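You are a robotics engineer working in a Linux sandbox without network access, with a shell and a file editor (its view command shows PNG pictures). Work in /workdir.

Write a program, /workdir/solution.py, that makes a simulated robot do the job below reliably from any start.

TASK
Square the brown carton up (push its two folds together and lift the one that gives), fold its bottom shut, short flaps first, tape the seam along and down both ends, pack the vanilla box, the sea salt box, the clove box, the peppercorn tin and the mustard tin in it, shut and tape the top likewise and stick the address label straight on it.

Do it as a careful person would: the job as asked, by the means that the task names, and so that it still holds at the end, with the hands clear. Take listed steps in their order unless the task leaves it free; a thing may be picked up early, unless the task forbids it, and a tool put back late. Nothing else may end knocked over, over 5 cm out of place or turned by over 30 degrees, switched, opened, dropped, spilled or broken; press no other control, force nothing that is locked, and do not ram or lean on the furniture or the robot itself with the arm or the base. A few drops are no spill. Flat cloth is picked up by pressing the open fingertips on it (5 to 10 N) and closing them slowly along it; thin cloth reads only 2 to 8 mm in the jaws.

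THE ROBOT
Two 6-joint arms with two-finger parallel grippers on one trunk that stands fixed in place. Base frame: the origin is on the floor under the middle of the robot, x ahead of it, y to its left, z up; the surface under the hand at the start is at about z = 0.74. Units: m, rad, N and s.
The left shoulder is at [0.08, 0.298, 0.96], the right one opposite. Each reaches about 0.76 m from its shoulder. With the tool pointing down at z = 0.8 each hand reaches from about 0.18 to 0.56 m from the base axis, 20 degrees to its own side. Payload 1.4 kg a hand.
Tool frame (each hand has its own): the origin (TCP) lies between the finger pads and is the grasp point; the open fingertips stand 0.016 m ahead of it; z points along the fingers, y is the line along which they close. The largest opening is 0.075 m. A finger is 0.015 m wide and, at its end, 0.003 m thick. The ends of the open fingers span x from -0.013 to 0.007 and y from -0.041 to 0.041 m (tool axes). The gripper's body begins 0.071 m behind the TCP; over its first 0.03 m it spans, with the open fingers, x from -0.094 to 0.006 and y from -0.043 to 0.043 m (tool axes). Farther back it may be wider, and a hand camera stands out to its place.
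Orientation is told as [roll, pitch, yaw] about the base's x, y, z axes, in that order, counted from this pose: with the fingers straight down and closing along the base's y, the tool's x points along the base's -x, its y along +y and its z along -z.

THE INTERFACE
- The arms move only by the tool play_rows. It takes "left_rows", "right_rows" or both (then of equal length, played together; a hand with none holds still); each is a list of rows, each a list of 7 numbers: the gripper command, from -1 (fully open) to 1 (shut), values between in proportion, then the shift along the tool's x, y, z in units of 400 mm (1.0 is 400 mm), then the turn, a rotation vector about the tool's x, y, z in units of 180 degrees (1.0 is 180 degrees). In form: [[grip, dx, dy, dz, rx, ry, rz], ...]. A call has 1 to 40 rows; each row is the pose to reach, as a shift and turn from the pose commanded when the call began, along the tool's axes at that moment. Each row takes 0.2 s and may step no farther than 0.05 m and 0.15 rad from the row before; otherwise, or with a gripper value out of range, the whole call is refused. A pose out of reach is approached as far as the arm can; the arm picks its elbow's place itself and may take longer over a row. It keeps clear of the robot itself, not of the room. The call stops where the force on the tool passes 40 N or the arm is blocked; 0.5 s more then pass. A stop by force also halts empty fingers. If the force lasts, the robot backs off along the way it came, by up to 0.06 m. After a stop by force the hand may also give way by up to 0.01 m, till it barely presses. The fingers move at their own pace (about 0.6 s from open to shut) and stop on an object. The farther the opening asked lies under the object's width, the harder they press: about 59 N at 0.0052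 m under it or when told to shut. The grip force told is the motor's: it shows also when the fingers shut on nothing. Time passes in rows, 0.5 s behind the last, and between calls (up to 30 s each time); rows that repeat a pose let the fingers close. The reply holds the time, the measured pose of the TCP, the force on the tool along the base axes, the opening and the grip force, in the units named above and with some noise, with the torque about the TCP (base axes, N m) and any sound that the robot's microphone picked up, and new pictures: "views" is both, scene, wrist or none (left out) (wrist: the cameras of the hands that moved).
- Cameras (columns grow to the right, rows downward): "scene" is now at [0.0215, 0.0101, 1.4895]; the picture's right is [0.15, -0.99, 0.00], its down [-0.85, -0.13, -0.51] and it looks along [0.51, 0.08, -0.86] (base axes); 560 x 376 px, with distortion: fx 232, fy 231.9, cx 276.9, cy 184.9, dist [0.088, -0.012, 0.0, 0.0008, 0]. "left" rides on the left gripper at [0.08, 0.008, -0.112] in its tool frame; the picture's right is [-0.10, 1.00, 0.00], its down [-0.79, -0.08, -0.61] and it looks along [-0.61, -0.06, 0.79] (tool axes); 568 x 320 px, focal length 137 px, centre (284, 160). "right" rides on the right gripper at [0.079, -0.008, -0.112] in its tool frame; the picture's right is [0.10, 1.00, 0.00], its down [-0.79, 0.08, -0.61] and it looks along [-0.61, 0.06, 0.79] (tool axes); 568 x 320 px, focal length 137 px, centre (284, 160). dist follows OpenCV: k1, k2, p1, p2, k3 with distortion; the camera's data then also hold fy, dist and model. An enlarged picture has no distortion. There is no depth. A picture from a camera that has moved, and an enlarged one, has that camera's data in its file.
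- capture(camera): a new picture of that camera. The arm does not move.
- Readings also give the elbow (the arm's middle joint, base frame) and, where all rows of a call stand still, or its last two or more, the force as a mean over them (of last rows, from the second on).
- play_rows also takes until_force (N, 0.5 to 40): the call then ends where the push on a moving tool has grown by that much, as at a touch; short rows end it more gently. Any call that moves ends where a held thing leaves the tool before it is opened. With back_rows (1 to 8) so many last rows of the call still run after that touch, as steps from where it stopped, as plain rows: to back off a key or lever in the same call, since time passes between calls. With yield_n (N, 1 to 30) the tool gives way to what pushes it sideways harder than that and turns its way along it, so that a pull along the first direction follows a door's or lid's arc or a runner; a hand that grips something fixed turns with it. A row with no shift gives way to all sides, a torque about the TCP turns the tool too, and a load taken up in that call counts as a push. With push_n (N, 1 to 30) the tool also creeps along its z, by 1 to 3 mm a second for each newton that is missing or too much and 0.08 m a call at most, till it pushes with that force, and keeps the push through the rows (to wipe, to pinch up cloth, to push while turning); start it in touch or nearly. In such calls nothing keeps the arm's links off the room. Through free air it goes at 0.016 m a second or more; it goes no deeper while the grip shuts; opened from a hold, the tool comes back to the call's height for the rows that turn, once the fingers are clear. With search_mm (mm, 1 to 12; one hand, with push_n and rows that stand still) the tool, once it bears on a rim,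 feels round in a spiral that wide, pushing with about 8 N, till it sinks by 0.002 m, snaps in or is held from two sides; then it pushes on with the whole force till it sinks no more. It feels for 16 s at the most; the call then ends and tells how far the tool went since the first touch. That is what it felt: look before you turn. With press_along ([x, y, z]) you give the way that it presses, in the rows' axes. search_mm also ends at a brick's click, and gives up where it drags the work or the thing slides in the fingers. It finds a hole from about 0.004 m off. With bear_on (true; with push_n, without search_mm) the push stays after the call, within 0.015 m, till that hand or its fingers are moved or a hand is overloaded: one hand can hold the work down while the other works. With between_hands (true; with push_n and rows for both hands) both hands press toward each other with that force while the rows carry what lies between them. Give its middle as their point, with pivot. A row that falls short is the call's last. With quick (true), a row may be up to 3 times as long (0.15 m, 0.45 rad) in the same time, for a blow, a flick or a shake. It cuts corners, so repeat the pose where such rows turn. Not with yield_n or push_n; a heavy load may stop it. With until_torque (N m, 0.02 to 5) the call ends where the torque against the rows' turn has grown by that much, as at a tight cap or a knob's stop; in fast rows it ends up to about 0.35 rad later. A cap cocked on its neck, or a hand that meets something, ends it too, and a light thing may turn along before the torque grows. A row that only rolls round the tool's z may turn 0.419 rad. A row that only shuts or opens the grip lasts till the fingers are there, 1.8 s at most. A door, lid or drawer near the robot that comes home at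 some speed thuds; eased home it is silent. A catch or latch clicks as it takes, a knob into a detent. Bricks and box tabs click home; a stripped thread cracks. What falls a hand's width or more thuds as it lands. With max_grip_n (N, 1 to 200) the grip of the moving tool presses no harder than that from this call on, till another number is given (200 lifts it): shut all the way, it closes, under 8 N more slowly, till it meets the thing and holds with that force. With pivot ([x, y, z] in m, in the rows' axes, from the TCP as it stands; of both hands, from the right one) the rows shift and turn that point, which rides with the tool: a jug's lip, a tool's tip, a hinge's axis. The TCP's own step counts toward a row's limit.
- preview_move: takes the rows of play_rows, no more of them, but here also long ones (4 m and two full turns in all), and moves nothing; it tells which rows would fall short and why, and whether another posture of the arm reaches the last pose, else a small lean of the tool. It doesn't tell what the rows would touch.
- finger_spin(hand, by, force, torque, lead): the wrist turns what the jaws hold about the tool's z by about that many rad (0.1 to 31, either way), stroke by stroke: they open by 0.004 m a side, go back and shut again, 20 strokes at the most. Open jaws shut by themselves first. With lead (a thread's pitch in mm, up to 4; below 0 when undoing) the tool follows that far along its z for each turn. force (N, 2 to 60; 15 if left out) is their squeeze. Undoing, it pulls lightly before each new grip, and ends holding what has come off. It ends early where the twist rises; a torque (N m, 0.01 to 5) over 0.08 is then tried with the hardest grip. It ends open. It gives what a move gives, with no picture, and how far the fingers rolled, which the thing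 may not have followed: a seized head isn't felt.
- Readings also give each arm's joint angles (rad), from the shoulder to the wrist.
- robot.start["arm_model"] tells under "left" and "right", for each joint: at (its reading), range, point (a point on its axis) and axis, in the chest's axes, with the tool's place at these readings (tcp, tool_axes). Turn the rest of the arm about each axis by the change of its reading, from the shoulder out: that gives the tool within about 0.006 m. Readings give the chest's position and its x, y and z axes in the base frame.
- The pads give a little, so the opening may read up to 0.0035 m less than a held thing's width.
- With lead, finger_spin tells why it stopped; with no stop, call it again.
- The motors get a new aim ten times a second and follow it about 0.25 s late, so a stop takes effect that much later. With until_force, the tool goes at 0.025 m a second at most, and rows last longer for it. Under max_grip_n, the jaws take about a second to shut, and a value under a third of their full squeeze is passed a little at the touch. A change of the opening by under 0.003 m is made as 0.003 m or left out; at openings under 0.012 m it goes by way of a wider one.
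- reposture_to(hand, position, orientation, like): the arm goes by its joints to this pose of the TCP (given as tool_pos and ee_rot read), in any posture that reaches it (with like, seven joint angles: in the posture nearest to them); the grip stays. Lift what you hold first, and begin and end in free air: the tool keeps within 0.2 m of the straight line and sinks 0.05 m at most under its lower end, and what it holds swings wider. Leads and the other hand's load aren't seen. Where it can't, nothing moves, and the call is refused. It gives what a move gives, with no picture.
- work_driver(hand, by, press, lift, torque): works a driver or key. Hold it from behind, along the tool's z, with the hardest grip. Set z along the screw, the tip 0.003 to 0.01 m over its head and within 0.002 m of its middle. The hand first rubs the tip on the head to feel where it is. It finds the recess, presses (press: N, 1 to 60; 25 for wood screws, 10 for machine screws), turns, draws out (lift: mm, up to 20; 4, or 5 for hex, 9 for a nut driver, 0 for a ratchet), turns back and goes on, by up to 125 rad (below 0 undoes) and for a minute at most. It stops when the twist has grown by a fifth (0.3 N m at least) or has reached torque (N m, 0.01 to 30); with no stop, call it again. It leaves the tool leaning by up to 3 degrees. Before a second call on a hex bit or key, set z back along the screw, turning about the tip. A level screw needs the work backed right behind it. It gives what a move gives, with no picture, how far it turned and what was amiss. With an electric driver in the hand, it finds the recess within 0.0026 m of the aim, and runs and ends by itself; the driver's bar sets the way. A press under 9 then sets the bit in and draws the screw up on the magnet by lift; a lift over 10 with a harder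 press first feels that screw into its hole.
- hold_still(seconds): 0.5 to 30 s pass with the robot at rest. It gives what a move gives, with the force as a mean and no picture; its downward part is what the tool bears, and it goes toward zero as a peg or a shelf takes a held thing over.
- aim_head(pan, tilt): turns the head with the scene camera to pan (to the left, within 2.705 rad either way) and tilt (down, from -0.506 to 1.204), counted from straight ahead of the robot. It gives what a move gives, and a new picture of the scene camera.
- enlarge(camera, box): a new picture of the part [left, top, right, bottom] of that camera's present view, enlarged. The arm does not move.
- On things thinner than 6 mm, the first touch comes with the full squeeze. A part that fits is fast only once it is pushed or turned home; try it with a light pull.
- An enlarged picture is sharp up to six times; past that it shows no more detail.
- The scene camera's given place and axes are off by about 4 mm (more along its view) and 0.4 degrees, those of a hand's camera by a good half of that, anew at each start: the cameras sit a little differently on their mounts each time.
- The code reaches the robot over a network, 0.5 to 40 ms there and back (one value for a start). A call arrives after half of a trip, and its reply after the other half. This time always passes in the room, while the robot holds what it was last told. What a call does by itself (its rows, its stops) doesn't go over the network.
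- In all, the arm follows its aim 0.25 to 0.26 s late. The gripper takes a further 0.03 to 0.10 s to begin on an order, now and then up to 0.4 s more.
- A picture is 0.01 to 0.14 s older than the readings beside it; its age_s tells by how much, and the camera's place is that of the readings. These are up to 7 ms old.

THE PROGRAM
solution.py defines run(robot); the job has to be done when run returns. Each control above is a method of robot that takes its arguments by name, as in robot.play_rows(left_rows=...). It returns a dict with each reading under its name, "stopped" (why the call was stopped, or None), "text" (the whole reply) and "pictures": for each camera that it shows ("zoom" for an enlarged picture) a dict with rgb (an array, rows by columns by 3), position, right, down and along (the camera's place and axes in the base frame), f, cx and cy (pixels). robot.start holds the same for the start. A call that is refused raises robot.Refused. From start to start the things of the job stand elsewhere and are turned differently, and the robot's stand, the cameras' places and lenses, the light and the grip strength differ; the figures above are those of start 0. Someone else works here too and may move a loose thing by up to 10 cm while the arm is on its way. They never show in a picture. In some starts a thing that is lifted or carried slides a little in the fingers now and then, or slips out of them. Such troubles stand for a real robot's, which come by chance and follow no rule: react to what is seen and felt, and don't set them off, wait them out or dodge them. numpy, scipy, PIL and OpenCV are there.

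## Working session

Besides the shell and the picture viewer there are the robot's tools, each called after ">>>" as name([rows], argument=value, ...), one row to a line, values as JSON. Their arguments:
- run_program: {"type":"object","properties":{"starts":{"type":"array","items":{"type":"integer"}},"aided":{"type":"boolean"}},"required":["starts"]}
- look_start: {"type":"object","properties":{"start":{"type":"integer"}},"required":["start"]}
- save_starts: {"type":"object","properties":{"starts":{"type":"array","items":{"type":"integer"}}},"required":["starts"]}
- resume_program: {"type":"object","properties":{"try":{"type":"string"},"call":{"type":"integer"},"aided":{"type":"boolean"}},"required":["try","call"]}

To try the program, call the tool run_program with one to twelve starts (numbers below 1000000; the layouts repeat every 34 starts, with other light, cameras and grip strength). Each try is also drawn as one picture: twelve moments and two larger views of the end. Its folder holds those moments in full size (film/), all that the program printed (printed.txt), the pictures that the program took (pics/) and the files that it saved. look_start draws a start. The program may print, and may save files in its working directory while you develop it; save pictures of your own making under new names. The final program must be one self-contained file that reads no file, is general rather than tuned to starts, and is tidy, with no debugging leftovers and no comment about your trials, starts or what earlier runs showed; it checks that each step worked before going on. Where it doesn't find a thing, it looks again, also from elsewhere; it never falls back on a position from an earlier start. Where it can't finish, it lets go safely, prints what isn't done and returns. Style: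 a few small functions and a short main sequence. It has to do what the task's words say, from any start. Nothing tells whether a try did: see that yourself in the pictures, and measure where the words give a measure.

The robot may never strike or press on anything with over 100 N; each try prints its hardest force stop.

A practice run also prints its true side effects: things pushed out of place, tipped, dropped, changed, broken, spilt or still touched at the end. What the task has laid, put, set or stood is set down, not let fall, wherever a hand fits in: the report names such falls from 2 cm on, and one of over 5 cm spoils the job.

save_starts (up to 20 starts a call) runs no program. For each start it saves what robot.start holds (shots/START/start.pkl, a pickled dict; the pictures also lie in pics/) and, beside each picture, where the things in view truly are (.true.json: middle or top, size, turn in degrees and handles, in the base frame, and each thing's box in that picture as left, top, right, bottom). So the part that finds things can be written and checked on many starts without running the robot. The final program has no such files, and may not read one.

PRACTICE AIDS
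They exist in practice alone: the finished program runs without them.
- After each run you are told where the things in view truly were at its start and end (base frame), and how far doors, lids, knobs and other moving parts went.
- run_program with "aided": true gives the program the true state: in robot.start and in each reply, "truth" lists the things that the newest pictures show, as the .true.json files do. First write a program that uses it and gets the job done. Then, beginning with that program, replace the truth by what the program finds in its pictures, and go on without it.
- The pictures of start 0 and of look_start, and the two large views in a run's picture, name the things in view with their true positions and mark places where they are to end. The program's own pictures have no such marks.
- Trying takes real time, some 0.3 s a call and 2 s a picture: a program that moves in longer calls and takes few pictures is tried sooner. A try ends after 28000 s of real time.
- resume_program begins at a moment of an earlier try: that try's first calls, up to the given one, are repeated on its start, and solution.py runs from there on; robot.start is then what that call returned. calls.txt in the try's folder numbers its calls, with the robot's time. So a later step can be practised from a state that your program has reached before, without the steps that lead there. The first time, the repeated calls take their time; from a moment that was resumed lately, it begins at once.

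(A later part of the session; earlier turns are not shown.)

```bash
cd /workdir; ls; wc -l src/*
```

```text
__pycache__
cal_fit.pkl
dry
dry.py
e1.py
e2.py
e3.py
e4.py
kin.py
lib0.py
lib1.py
m.sh
maps.py
mk.sh
mont.py
pics
rect.py
rep.py
runs
s1.py
shots
solution.py
src
start0
t.py
t0.py
tab.py
vis0.py
  248 src/a_motion.py
  131 src/b_space.py
  132 src/dev.py
    9 src/e10.py
   14 src/e11.py
    7 src/e12.py
    9 src/e13.py
   13 src/e14.py
    3 src/e15.py
   23 src/e16.py
   15 src/e5.py
   11 src/e6.py
    9 src/e7.py
   11 src/e8.py
   23 src/e9.py
   35 src/x_flap.py
   24 src/x_gun.py
   29 src/x_label.py
   85 src/x_pack.py
   34 src/x_spin.py
   44 src/x_sq.py
   38 src/x_tape.py
   24 src/x_top.py
   19 src/x_turn.py
  990 total
```

```bash
cd /workdir; cat src/a_motion.py src/b_space.py
```

```text
import cv2
import numpy as np
from scipy.spatial.transform import Rotation

X, Y, Z = np.eye(3)
DEG = np.pi / 180
DOWN = np.diag([-1.0, 1.0, -1.0])
OPEN, SHUT = 0.075, 0.0


class Failed(Exception):
    """A step that could not be done."""


# ---------------------------------------------------------------- geometry

def vec(*values):
    return np.array(values, float)


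def unit(v):
    return v / np.linalg.norm(v, axis=-1, keepdims=True)


def turn(axis, angle):
    """Rotation matrices about a unit axis, by angles in radians."""
    k = np.cross(np.eye(3), axis)
    angle = np.asarray(angle, float)[..., None, None]
    return np.eye(3) + np.sin(angle) * k + (1 - np.cos(angle)) * (k @ k)


def rx(degrees):
    return turn(X, np.multiply(degrees, DEG))


def ry(degrees):
    return turn(Y, np.multiply(degrees, DEG))


def rz(degrees):
    return turn(Z, np.multiply(degrees, DEG))


def rotvec(R):
    return Rotation.from_matrix(R).as_rotvec()


def apply(R, v):
    return (R @ np.asarray(v, float)[..., None])[..., 0]


def wrap(degrees, period=360):
    return (degrees + period / 2) % period - period / 2


# ---------------------------------------------------------------- arms

LINKS = np.array([[0.02, 0, 0], [0, 0, 0.264], [-0.06, 0, 0.245], [0, 0, 0.074], [0, 0, 0], [0.044, 0, 0.1663]])
AXES = (Z, Y, Y, Y, X, Z)
LOW = vec(-2.0, -1.53, 0.4, -1.535, -1.535, -2.059)
HIGH = vec(2.0, 2.05, 3.05, 1.535, 1.535, 2.059)
STIFFNESS = vec(80, 80, 80, 10, 10, 10)
STICTION = vec(0.008, 0.012, 0.006, 0.006, 0.005, 0.005)


def forward(base, q):
    """Tool place and axes, and the joints' places and axes, for joint angles q (..., 6)."""
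    p, R, places, axes = np.broadcast_to(base, q.shape[:-1] + (3,)), np.eye(3), [], []
    for i, (axis, link) in enumerate(zip(AXES, LINKS)):
        R = R @ turn(axis, q[..., i])
        places.append(p)
        axes.append(R @ axis)
        p = p + R @ link
    return p, R, np.stack(places, -2), np.stack(axes, -2)


def inverse(base, p, R):
    """Joint angles for tool poses, and how far (rad) they stay inside their limits."""
    wrist = p - R @ LINKS[5] - base
    q1 = np.arctan2(wrist[..., 1], wrist[..., 0])
    M = turn(Z, -q1) @ R
    pitch = np.arctan2(M[..., 0, 2], M[..., 2, 2])
    r = np.hypot(wrist[..., 0], wrist[..., 1]) - LINKS[0, 0] - LINKS[3, 2] * np.sin(pitch)
    z = wrist[..., 2] - LINKS[3, 2] * np.cos(pitch)
    upper, fore = np.linalg.norm(LINKS[1:3], axis=1)
    cosine = (r * r + z * z - upper ** 2 - fore ** 2) / (2 * upper * fore)
    elbow = np.arccos(np.clip(cosine, -1, 1))
    q2 = np.arctan2(r, z) - np.arctan2(fore * np.sin(elbow), upper + fore * np.cos(elbow))
    q3 = elbow - np.arctan2(LINKS[2, 0], LINKS[2, 2])
    q4 = wrap(pitch - q2 - q3, 2 * np.pi)
    q5 = np.arcsin(np.clip(-M[..., 1, 2], -1, 1))
    q = np.stack([q1, q2, q3, q4, q5, np.arctan2(M[..., 1, 0], M[..., 1, 1])], -1)
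    return q, np.minimum(np.minimum(q - LOW, HIGH - q).min(-1), 3 * (1 - cosine) - 0.04)


class Hand:
    """One arm: where it is, where it is meant to be, and the command that makes up for its softness."""

    def __init__(self, side, reading):
        self.side, self.sign = side, 1 if side == 'left' else -1
        self.base = vec(0.06, 0.3 * self.sign, 0.96)
        self.tip, self.push, self.opening = np.zeros(3), np.zeros(3), OPEN
        self.mass, self.centre, self.load = 0.0, np.zeros(3), np.zeros((0, 4))
        self.bias, self.heading = np.zeros(6), np.zeros(6)
        self.read(reading)
        self.goal = self.command = self.q

    def read(self, reading):
        R = Rotation.from_euler('xyz', reading[self.side + '_ee_rot']).as_matrix() @ DOWN
        self.q = inverse(self.base, np.array(reading[self.side + '_tool_pos']), R)[0]
        self.width = reading[self.side + '_width']

    def pose(self, q=None):
        """Place of the working point (tip), and the tool's axes."""
        p, R = forward(self.base, self.q if q is None else q)[:2]
        return p + R @ self.tip, R

    def solve(self, p, R):
        return inverse(self.base, p - R @ self.tip, R)

    def give(self, q, point, force):
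        """How far a force at a point of the tool bends the joints."""
        p, R, places, axes = forward(self.base, q)
        return apply(np.cross(axes, (p + R @ point)[..., None, :] - places), force) / STIFFNESS

    def aim(self, q, push, heading):
        """The command under which the arm rests at q and pushes with that force."""
        lead = self.give(q, self.centre, 9.81 * self.mass * Z) + self.give(q, self.tip, push)
        return np.clip(q + lead + self.bias + 0.7 * STICTION * heading, LOW + 0.005, HIGH - 0.005)

    def force(self):
        """The force with which the tip pushes, from how far the joints are bent."""
        bend = self.command - self.aim(self.q, np.zeros(3), np.zeros(6))
        model = np.array([self.give(self.q, self.tip, axis) for axis in np.eye(3)]).T
        return np.linalg.lstsq(model / STICTION[:, None], bend / STICTION, rcond=None)[0]


def way(p=None, R=None, **more):
    """A waypoint: tip place p and axes R, or joint angles q; opening, push (N) and rows are optional."""
    return dict(p=p, R=R, **more)


class Body:
    """Moves the two hands through waypoints."""

    def __init__(self, robot):
        self.robot = robot
        self.left, self.right = self.hands = Hand('left', robot.start), Hand('right', robot.start)

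    def note(self, reply):
        for hand in self.hands:
            hand.read(reply)
        return reply

    def steps(self, hand, start, point, count):
        """Joint angles, pushes and openings on the way from one state to a waypoint."""
        q0, push0, opening = start
        t = np.arange(1, count + 1)[:, None] / count
        if 'q' in point:
            q = q0 + t * (point['q'] - q0)
        else:
            (p0, R0), (p1, R1) = hand.pose(q0), self.end(hand, q0, point)
            q, margin = hand.solve(p0 + t * (p1 - p0), Rotation.from_rotvec(t * rotvec(R1 @ R0.T)).as_matrix() @ R0)
            if margin.min() < -0.02:
                raise Failed('the %s hand cannot reach %s' % (hand.side, p1.round(3)))
        pushes = push0 + t * (np.asarray(point.get('push', push0)) - push0)
        return [(a, b, point.get('opening', opening)) for a, b in zip(q, pushes)]

    @staticmethod
    def end(hand, q0, point):
        p, R = hand.pose(point.get('q', q0))
        return (p if point['p'] is None else np.asarray(point['p'], float)), (R if point['R'] is None else point['R'])

    def rows_needed(self, hand, start, point, speed):
        (p0, R0), (p1, R1) = hand.pose(start[0]), self.end(hand, start[0], point)
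        swing = np.abs(point['q'] - start[0]).max() if 'q' in point else 0
        angle = max(swing, np.linalg.norm(rotvec(R1 @ R0.T)))
        change = np.linalg.norm(point.get('push', start[1]) - start[1])
        rows = max(np.linalg.norm(p1 - p0) / (0.2 * speed), angle / min(0.12, 0.05 + speed), change / 3)
        return max(int(np.ceil(rows - 1e-6)), point.get('rows', 1))

    def move(self, routes, speed=0.2, **options):
        """Take each hand through its waypoints, in step with the other. Tells why it stopped, if it did."""
        routes = {h: r if isinstance(r, list) else [r] for h, r in routes.items()}
        states = {h: [(h.goal, h.push, h.opening)] for h in routes}
        for i in range(max(map(len, routes.values()))):
            points = {h: r[i] if i < len(r) else way() for h, r in routes.items()}
            count = max(self.rows_needed(h, states[h][-1], points[h], speed) for h in routes)
            for h in routes:
                states[h] += self.steps(h, states[h][-1], points[h], count)
        frames = [{h: (h.command, h.heading, *states[h][0]) for h in routes}]
        for i in range(1, len(next(iter(states.values())))):
            frame = {}
            for h in routes:
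                q, push, opening = states[h][i]
                heading = np.clip(frames[-1][h][1] + (q - states[h][i - 1][0]) / 0.006, -1, 1)
                frame[h] = (h.aim(q, push, heading), heading, q, push, opening)
            frames += self.fill(frames[-1], frame)
        return self.play(frames[1:], options)

    @staticmethod
    def fill(before, after):
        """The frames that lead to the next one within the step limits of a row."""
        count = 1
        for h in after:
            (p0, R0), (p1, R1) = forward(h.base, before[h][0])[:2], forward(h.base, after[h][0])[:2]
            count = max(count, int(max(np.linalg.norm(p1 - p0) / 0.046, np.linalg.norm(rotvec(R1 @ R0.T)) / 0.135)) + 1)
        return [{h: (before[h][0] + (after[h][0] - before[h][0]) * k / count, *after[h][1:]) for h in after}
                for k in range(1, count + 1)]

    def play(self, frames, options):
        while frames:
            rows = {}
            for h in frames[0]:
                p0, R0 = forward(h.base, h.command)[:2]
                p, R = forward(h.base, np.array([f[h][0] for f in frames[:40]]))[:2]
                grip = [1 - 2 * f[h][4] / OPEN for f in frames[:40]]
                rows[h] = np.column_stack([grip, (p - p0) @ R0 / 0.4, rotvec(R0.T @ R) / np.pi])
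            far = np.any([(np.abs(r[:, 1:4]).max(1) > 0.98) | (np.linalg.norm(r[:, 4:], axis=1) > 0.9) for r in rows.values()], 0)
            count = int(np.argmax(far)) if far.any() else len(far)
            reply = self.note(self.robot.play_rows(**{h.side + '_rows': r[:count].tolist() for h, r in rows.items()}, **options))
            stopped = reply['stopped']
            for h in rows:
                h.command, h.heading, h.goal, h.push, h.opening = frames[count - 1][h]
                if reply['stopped'] or h.side + ' hand out of reach' in reply['text']:
                    h.command, h.goal, h.push, stopped = h.q, h.q, np.zeros(3), stopped or 'out of reach'
            if stopped:
                return stopped
            frames = frames[count:]

    def settle(self, *hands):
        """In free air: learn how far the joints rest off their aim, and go to the aim once more."""
        routes = {}
        for h in hands:
            h.bias = h.bias + h.command - h.aim(h.q, h.push, h.heading)
            routes[h], h.goal = way(q=h.goal, rows=2), h.q
        return self.move(routes)

    def track(self, routes, most=6.0, free=np.eye(3), speed=0.08):
        """Like move, but after each waypoint push harder, by `most` N at the most, toward where a hand lags."""
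        extra = {h: np.zeros(3) for h in routes}
        for points in zip(*routes.values()):
            stopped = self.move({h: dict(point, push=point['push'] + extra[h]) for h, point in zip(routes, points)}, speed)
            if stopped:
                return stopped
            for h in routes:
                extra[h] = extra[h] + 160 * free @ (h.pose(h.goal)[0] - h.pose()[0])
                extra[h] *= min(1, most / (np.linalg.norm(extra[h]) + 1e-9))


# ---------------------------------------------------------------- shapes and clearance

LENGTH, WIDTH, HEIGHT, FLAP, BOARD = 0.21, 0.15, 0.101, 0.075, 0.0035


def block(centre, R, size):
    """A box as one row of numbers: centre, half sizes and axes."""
    return np.concatenate([centre, np.divide(size, 2), np.ravel(R)])


TRUNK = [block(vec(0, 0, 0.7), np.eye(3), (0.34, 0.9, 0.39)), block(vec(-0.005, 0, 1.25), np.eye(3), (0.08, 0.08, 0.7))]


def hand_spheres(opening, sign):
    """Spheres (x, y, z, radius) that outline a hand, in its tool frame."""
    spheres = []
    for z in np.arange(0.014, -0.07, -0.012):
        back = np.interp(z, [-0.071, -0.05, -0.02, 0.016], [-0.094, -0.065, -0.035, -0.013])
        thick = np.interp(z, [-0.06, -0.004, 0.016], [0.024, 0.006, 0.003])
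        for x in np.linspace(back + 0.002, 0.005, int((0.007 - back) / 0.022) + 2):
            for y in {0.002, max(0.002, thick - 0.002)} if x > 0 or x < back + 0.003 else {thick / 2}:
                spheres += [(x, side * (opening / 2 + y), z, 0.002) for side in (1, -1)]
    spheres += [(x, y, -0.082, 0.012) for x in np.linspace(-0.083, -0.005, 5) for y in np.linspace(-0.032, 0.032, 4)]
    spheres += [(-0.044, 0, z, 0.031) for z in (-0.105, -0.125, -0.145)] + [(-0.044, 0, -0.17, 0.038)]
    spheres += [(x, 0.006 * sign, -0.115, 0.009) for x in np.arange(-0.005, 0.07, 0.015)]
    return np.array(spheres + [(0.08, 0.008 * sign, -0.112, 0.018)])


def arm_spheres(hand, q, opening):
    """Centres (..., n, 3) and radii of the spheres that outline the hand, wrist and forearm."""
    p, R, joints, _ = forward(hand.base, q)
    own = np.vstack([hand_spheres(opening, hand.sign), hand.load])
    elbow, wrist, knuckle = joints[..., 2:3, :], joints[..., 3:4, :], joints[..., 4:5, :]
    along = np.linspace(0, 1, 7)[:, None]
    links = [elbow + along * (wrist - elbow), (wrist + knuckle) / 2]
    centres = np.concatenate([p[..., None, :] + own[:, :3] @ np.swapaxes(R, -1, -2)] + links, -2)
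    return centres, np.concatenate([own[:, 3], np.full(8, 0.042)])


def distance(points, box):
    """Signed distance of points from a box."""
    d = np.abs((points - box[:3]) @ box[6:].reshape(3, 3)) - box[3:6]
    return np.linalg.norm(np.maximum(d, 0), axis=-1) + np.minimum(d.max(-1), 0)


def gaps(hand, q, opening, boxes, spare=0.0):
    """The gap between the arm and each box; what lies within spare of the tip is left out."""
    centres, radii = arm_spheres(hand, q, opening)
    if spare:
        tip = hand.pose(q)[0][..., None, :]
        reach = np.linalg.norm(centres - tip, axis=-1).reshape(-1, len(radii))[0]
        centres, radii = centres[..., reach > spare, :], radii[reach > spare]
    return np.stack([(distance(centres, box) - radii).min(-1) for box in boxes], -1)


def clearance(hand, q, opening, boxes, spare=0.0):
    return gaps(hand, q, opening, [*TRUNK, *boxes], spare).min(-1)


def attitudes(yaws, leans, rolls):
    """Tool axes for all yaws (where the fingers point), leans (from straight down) and rolls, with their angles."""
    grid = np.stack(np.meshgrid(yaws, leans, rolls, indexing='ij'), -1).reshape(-1, 3)
    return rz(grid[:, 0]) @ ry(-grid[:, 1]) @ DOWN @ rz(grid[:, 2]), grid


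def carton_panels(centre, R, shear=90, low=(0, 0, 0, 0), high=(0, 0, 0, 0)):
    """Walls and flaps of the carton. Its axes run along the length, across and up; the walls
    come in the order -y, +x, +y, -x, and the flaps' angles count inward from straight."""
    side = WIDTH * vec(np.cos(shear * DEG), np.sin(shear * DEG), 0)
    corners = np.array([0 * X, LENGTH * X, LENGTH * X + side, side]) - (LENGTH * X + WIDTH * Y) / 2
    panels = []
    for i in range(4):
        a, b = corners[i], corners[(i + 1) % 4]
        run, span = unit(b - a), np.linalg.norm(b - a)
        inward = np.cross(Z, run)
        middle = (a + b) / 2 - inward * BOARD / 2
        panels.append(block(centre + R @ middle, R @ np.column_stack([run, inward, Z]), (span, BOARD, HEIGHT)))
        for up, angle in ((-1, low[i]), (1, high[i])):
            out = up * Z * np.cos(angle * DEG) + inward * np.sin(angle * DEG)
            at = middle + up * Z * (HEIGHT / 2 - BOARD * (i % 2)) + out * FLAP / 2
            panels.append(block(centre + R @ at, R @ np.column_stack([run, np.cross(out, run), out]), (span - 0.006, BOARD, FLAP)))
    return panels


def route(hand, target, boxes, opening):
    """Joint angles to pass through on a short, free way to the target."""
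    def free(path):
        q = np.vstack([np.linspace(a, b, int(np.abs(b - a).max() / 0.05) + 2) for a, b in zip(path, path[1:])])
        return all((gaps(hand, part, opening, boxes) > wanted).all() for part in (q[2::4], q))

    def backed(q):
        p, R = hand.pose(q)
        shifts = np.array([up * Z - back * R[:, 2] for up in (0, 0.04, 0.08, 0.14) for back in (0, 0.04, 0.09)])
        vias, margin = hand.solve(p + shifts, R)
        return vias[margin > -0.02]

    start = hand.goal
    wanted = np.minimum(0.025, 0.75 * gaps(hand, np.array([start, target]), opening, boxes).min(0) - 0.002)
    chance = np.random.default_rng(0)
    ends = [(a, b) for a in [start, *backed(start)] for b in [target, *backed(target)]]
    for spread in (0, 0.15, 0.3, 0.5):
        paths = []
        for a, b in ends:
            via = (a + b) / 2 + spread * (chance.normal(size=6) - vec(0, 1, 0, 0, 0, 0))
            paths.append(np.array([start, a, np.clip(via, LOW + 0.05, HIGH - 0.05), b, target]))
        for path in sorted(paths, key=lambda path: np.linalg.norm(np.diff(path, axis=0), axis=1).sum()):
            if free(path):
                return [b for a, b in zip(path, path[1:]) if np.abs(b - a).max() > 1e-4] or [target]
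    raise Failed('the %s hand finds no free way' % hand.side)


def arm_boxes(hand):
    """A few boxes round an arm, for the other arm to keep away from."""
    p, R, joints, _ = forward(hand.base, hand.goal)
    boxes = [block(p + R @ vec(-0.044, 0, -0.125), R, (0.11, 0.1, 0.17)), block(p + R @ vec(-0.015, 0, -0.015), R, (0.05, hand.opening + 0.03, 0.06)),
             block(p + R @ vec(0.04, 0, -0.112), R, (0.11, 0.04, 0.04))]
    boxes += [block(s[:3] @ R.T + p, R, 2 * s[3] * np.ones(3)) for s in hand.load]
    return boxes + [block(joints[2] + t * (joints[3] - joints[2]), np.eye(3), (0.08, 0.08, 0.08)) for t in np.linspace(0, 1, 4)]


def travel(body, hand, p, R, boxes, opening=None, speed=0.25):
    """Bring a hand to a pose through free air."""
    target, margin = hand.solve(np.asarray(p, float), R)
    if margin < 0:
        raise Failed('the %s hand cannot reach %s' % (hand.side, np.round(p, 3)))
    opening = hand.opening if opening is None else opening
    other = body.hands[hand is body.left]
    path = route(hand, target, list(boxes) + arm_boxes(other) + TRUNK, max(opening, hand.opening))
    return body.move({hand: [way(q=q, opening=opening) for q in path]}, speed)
```

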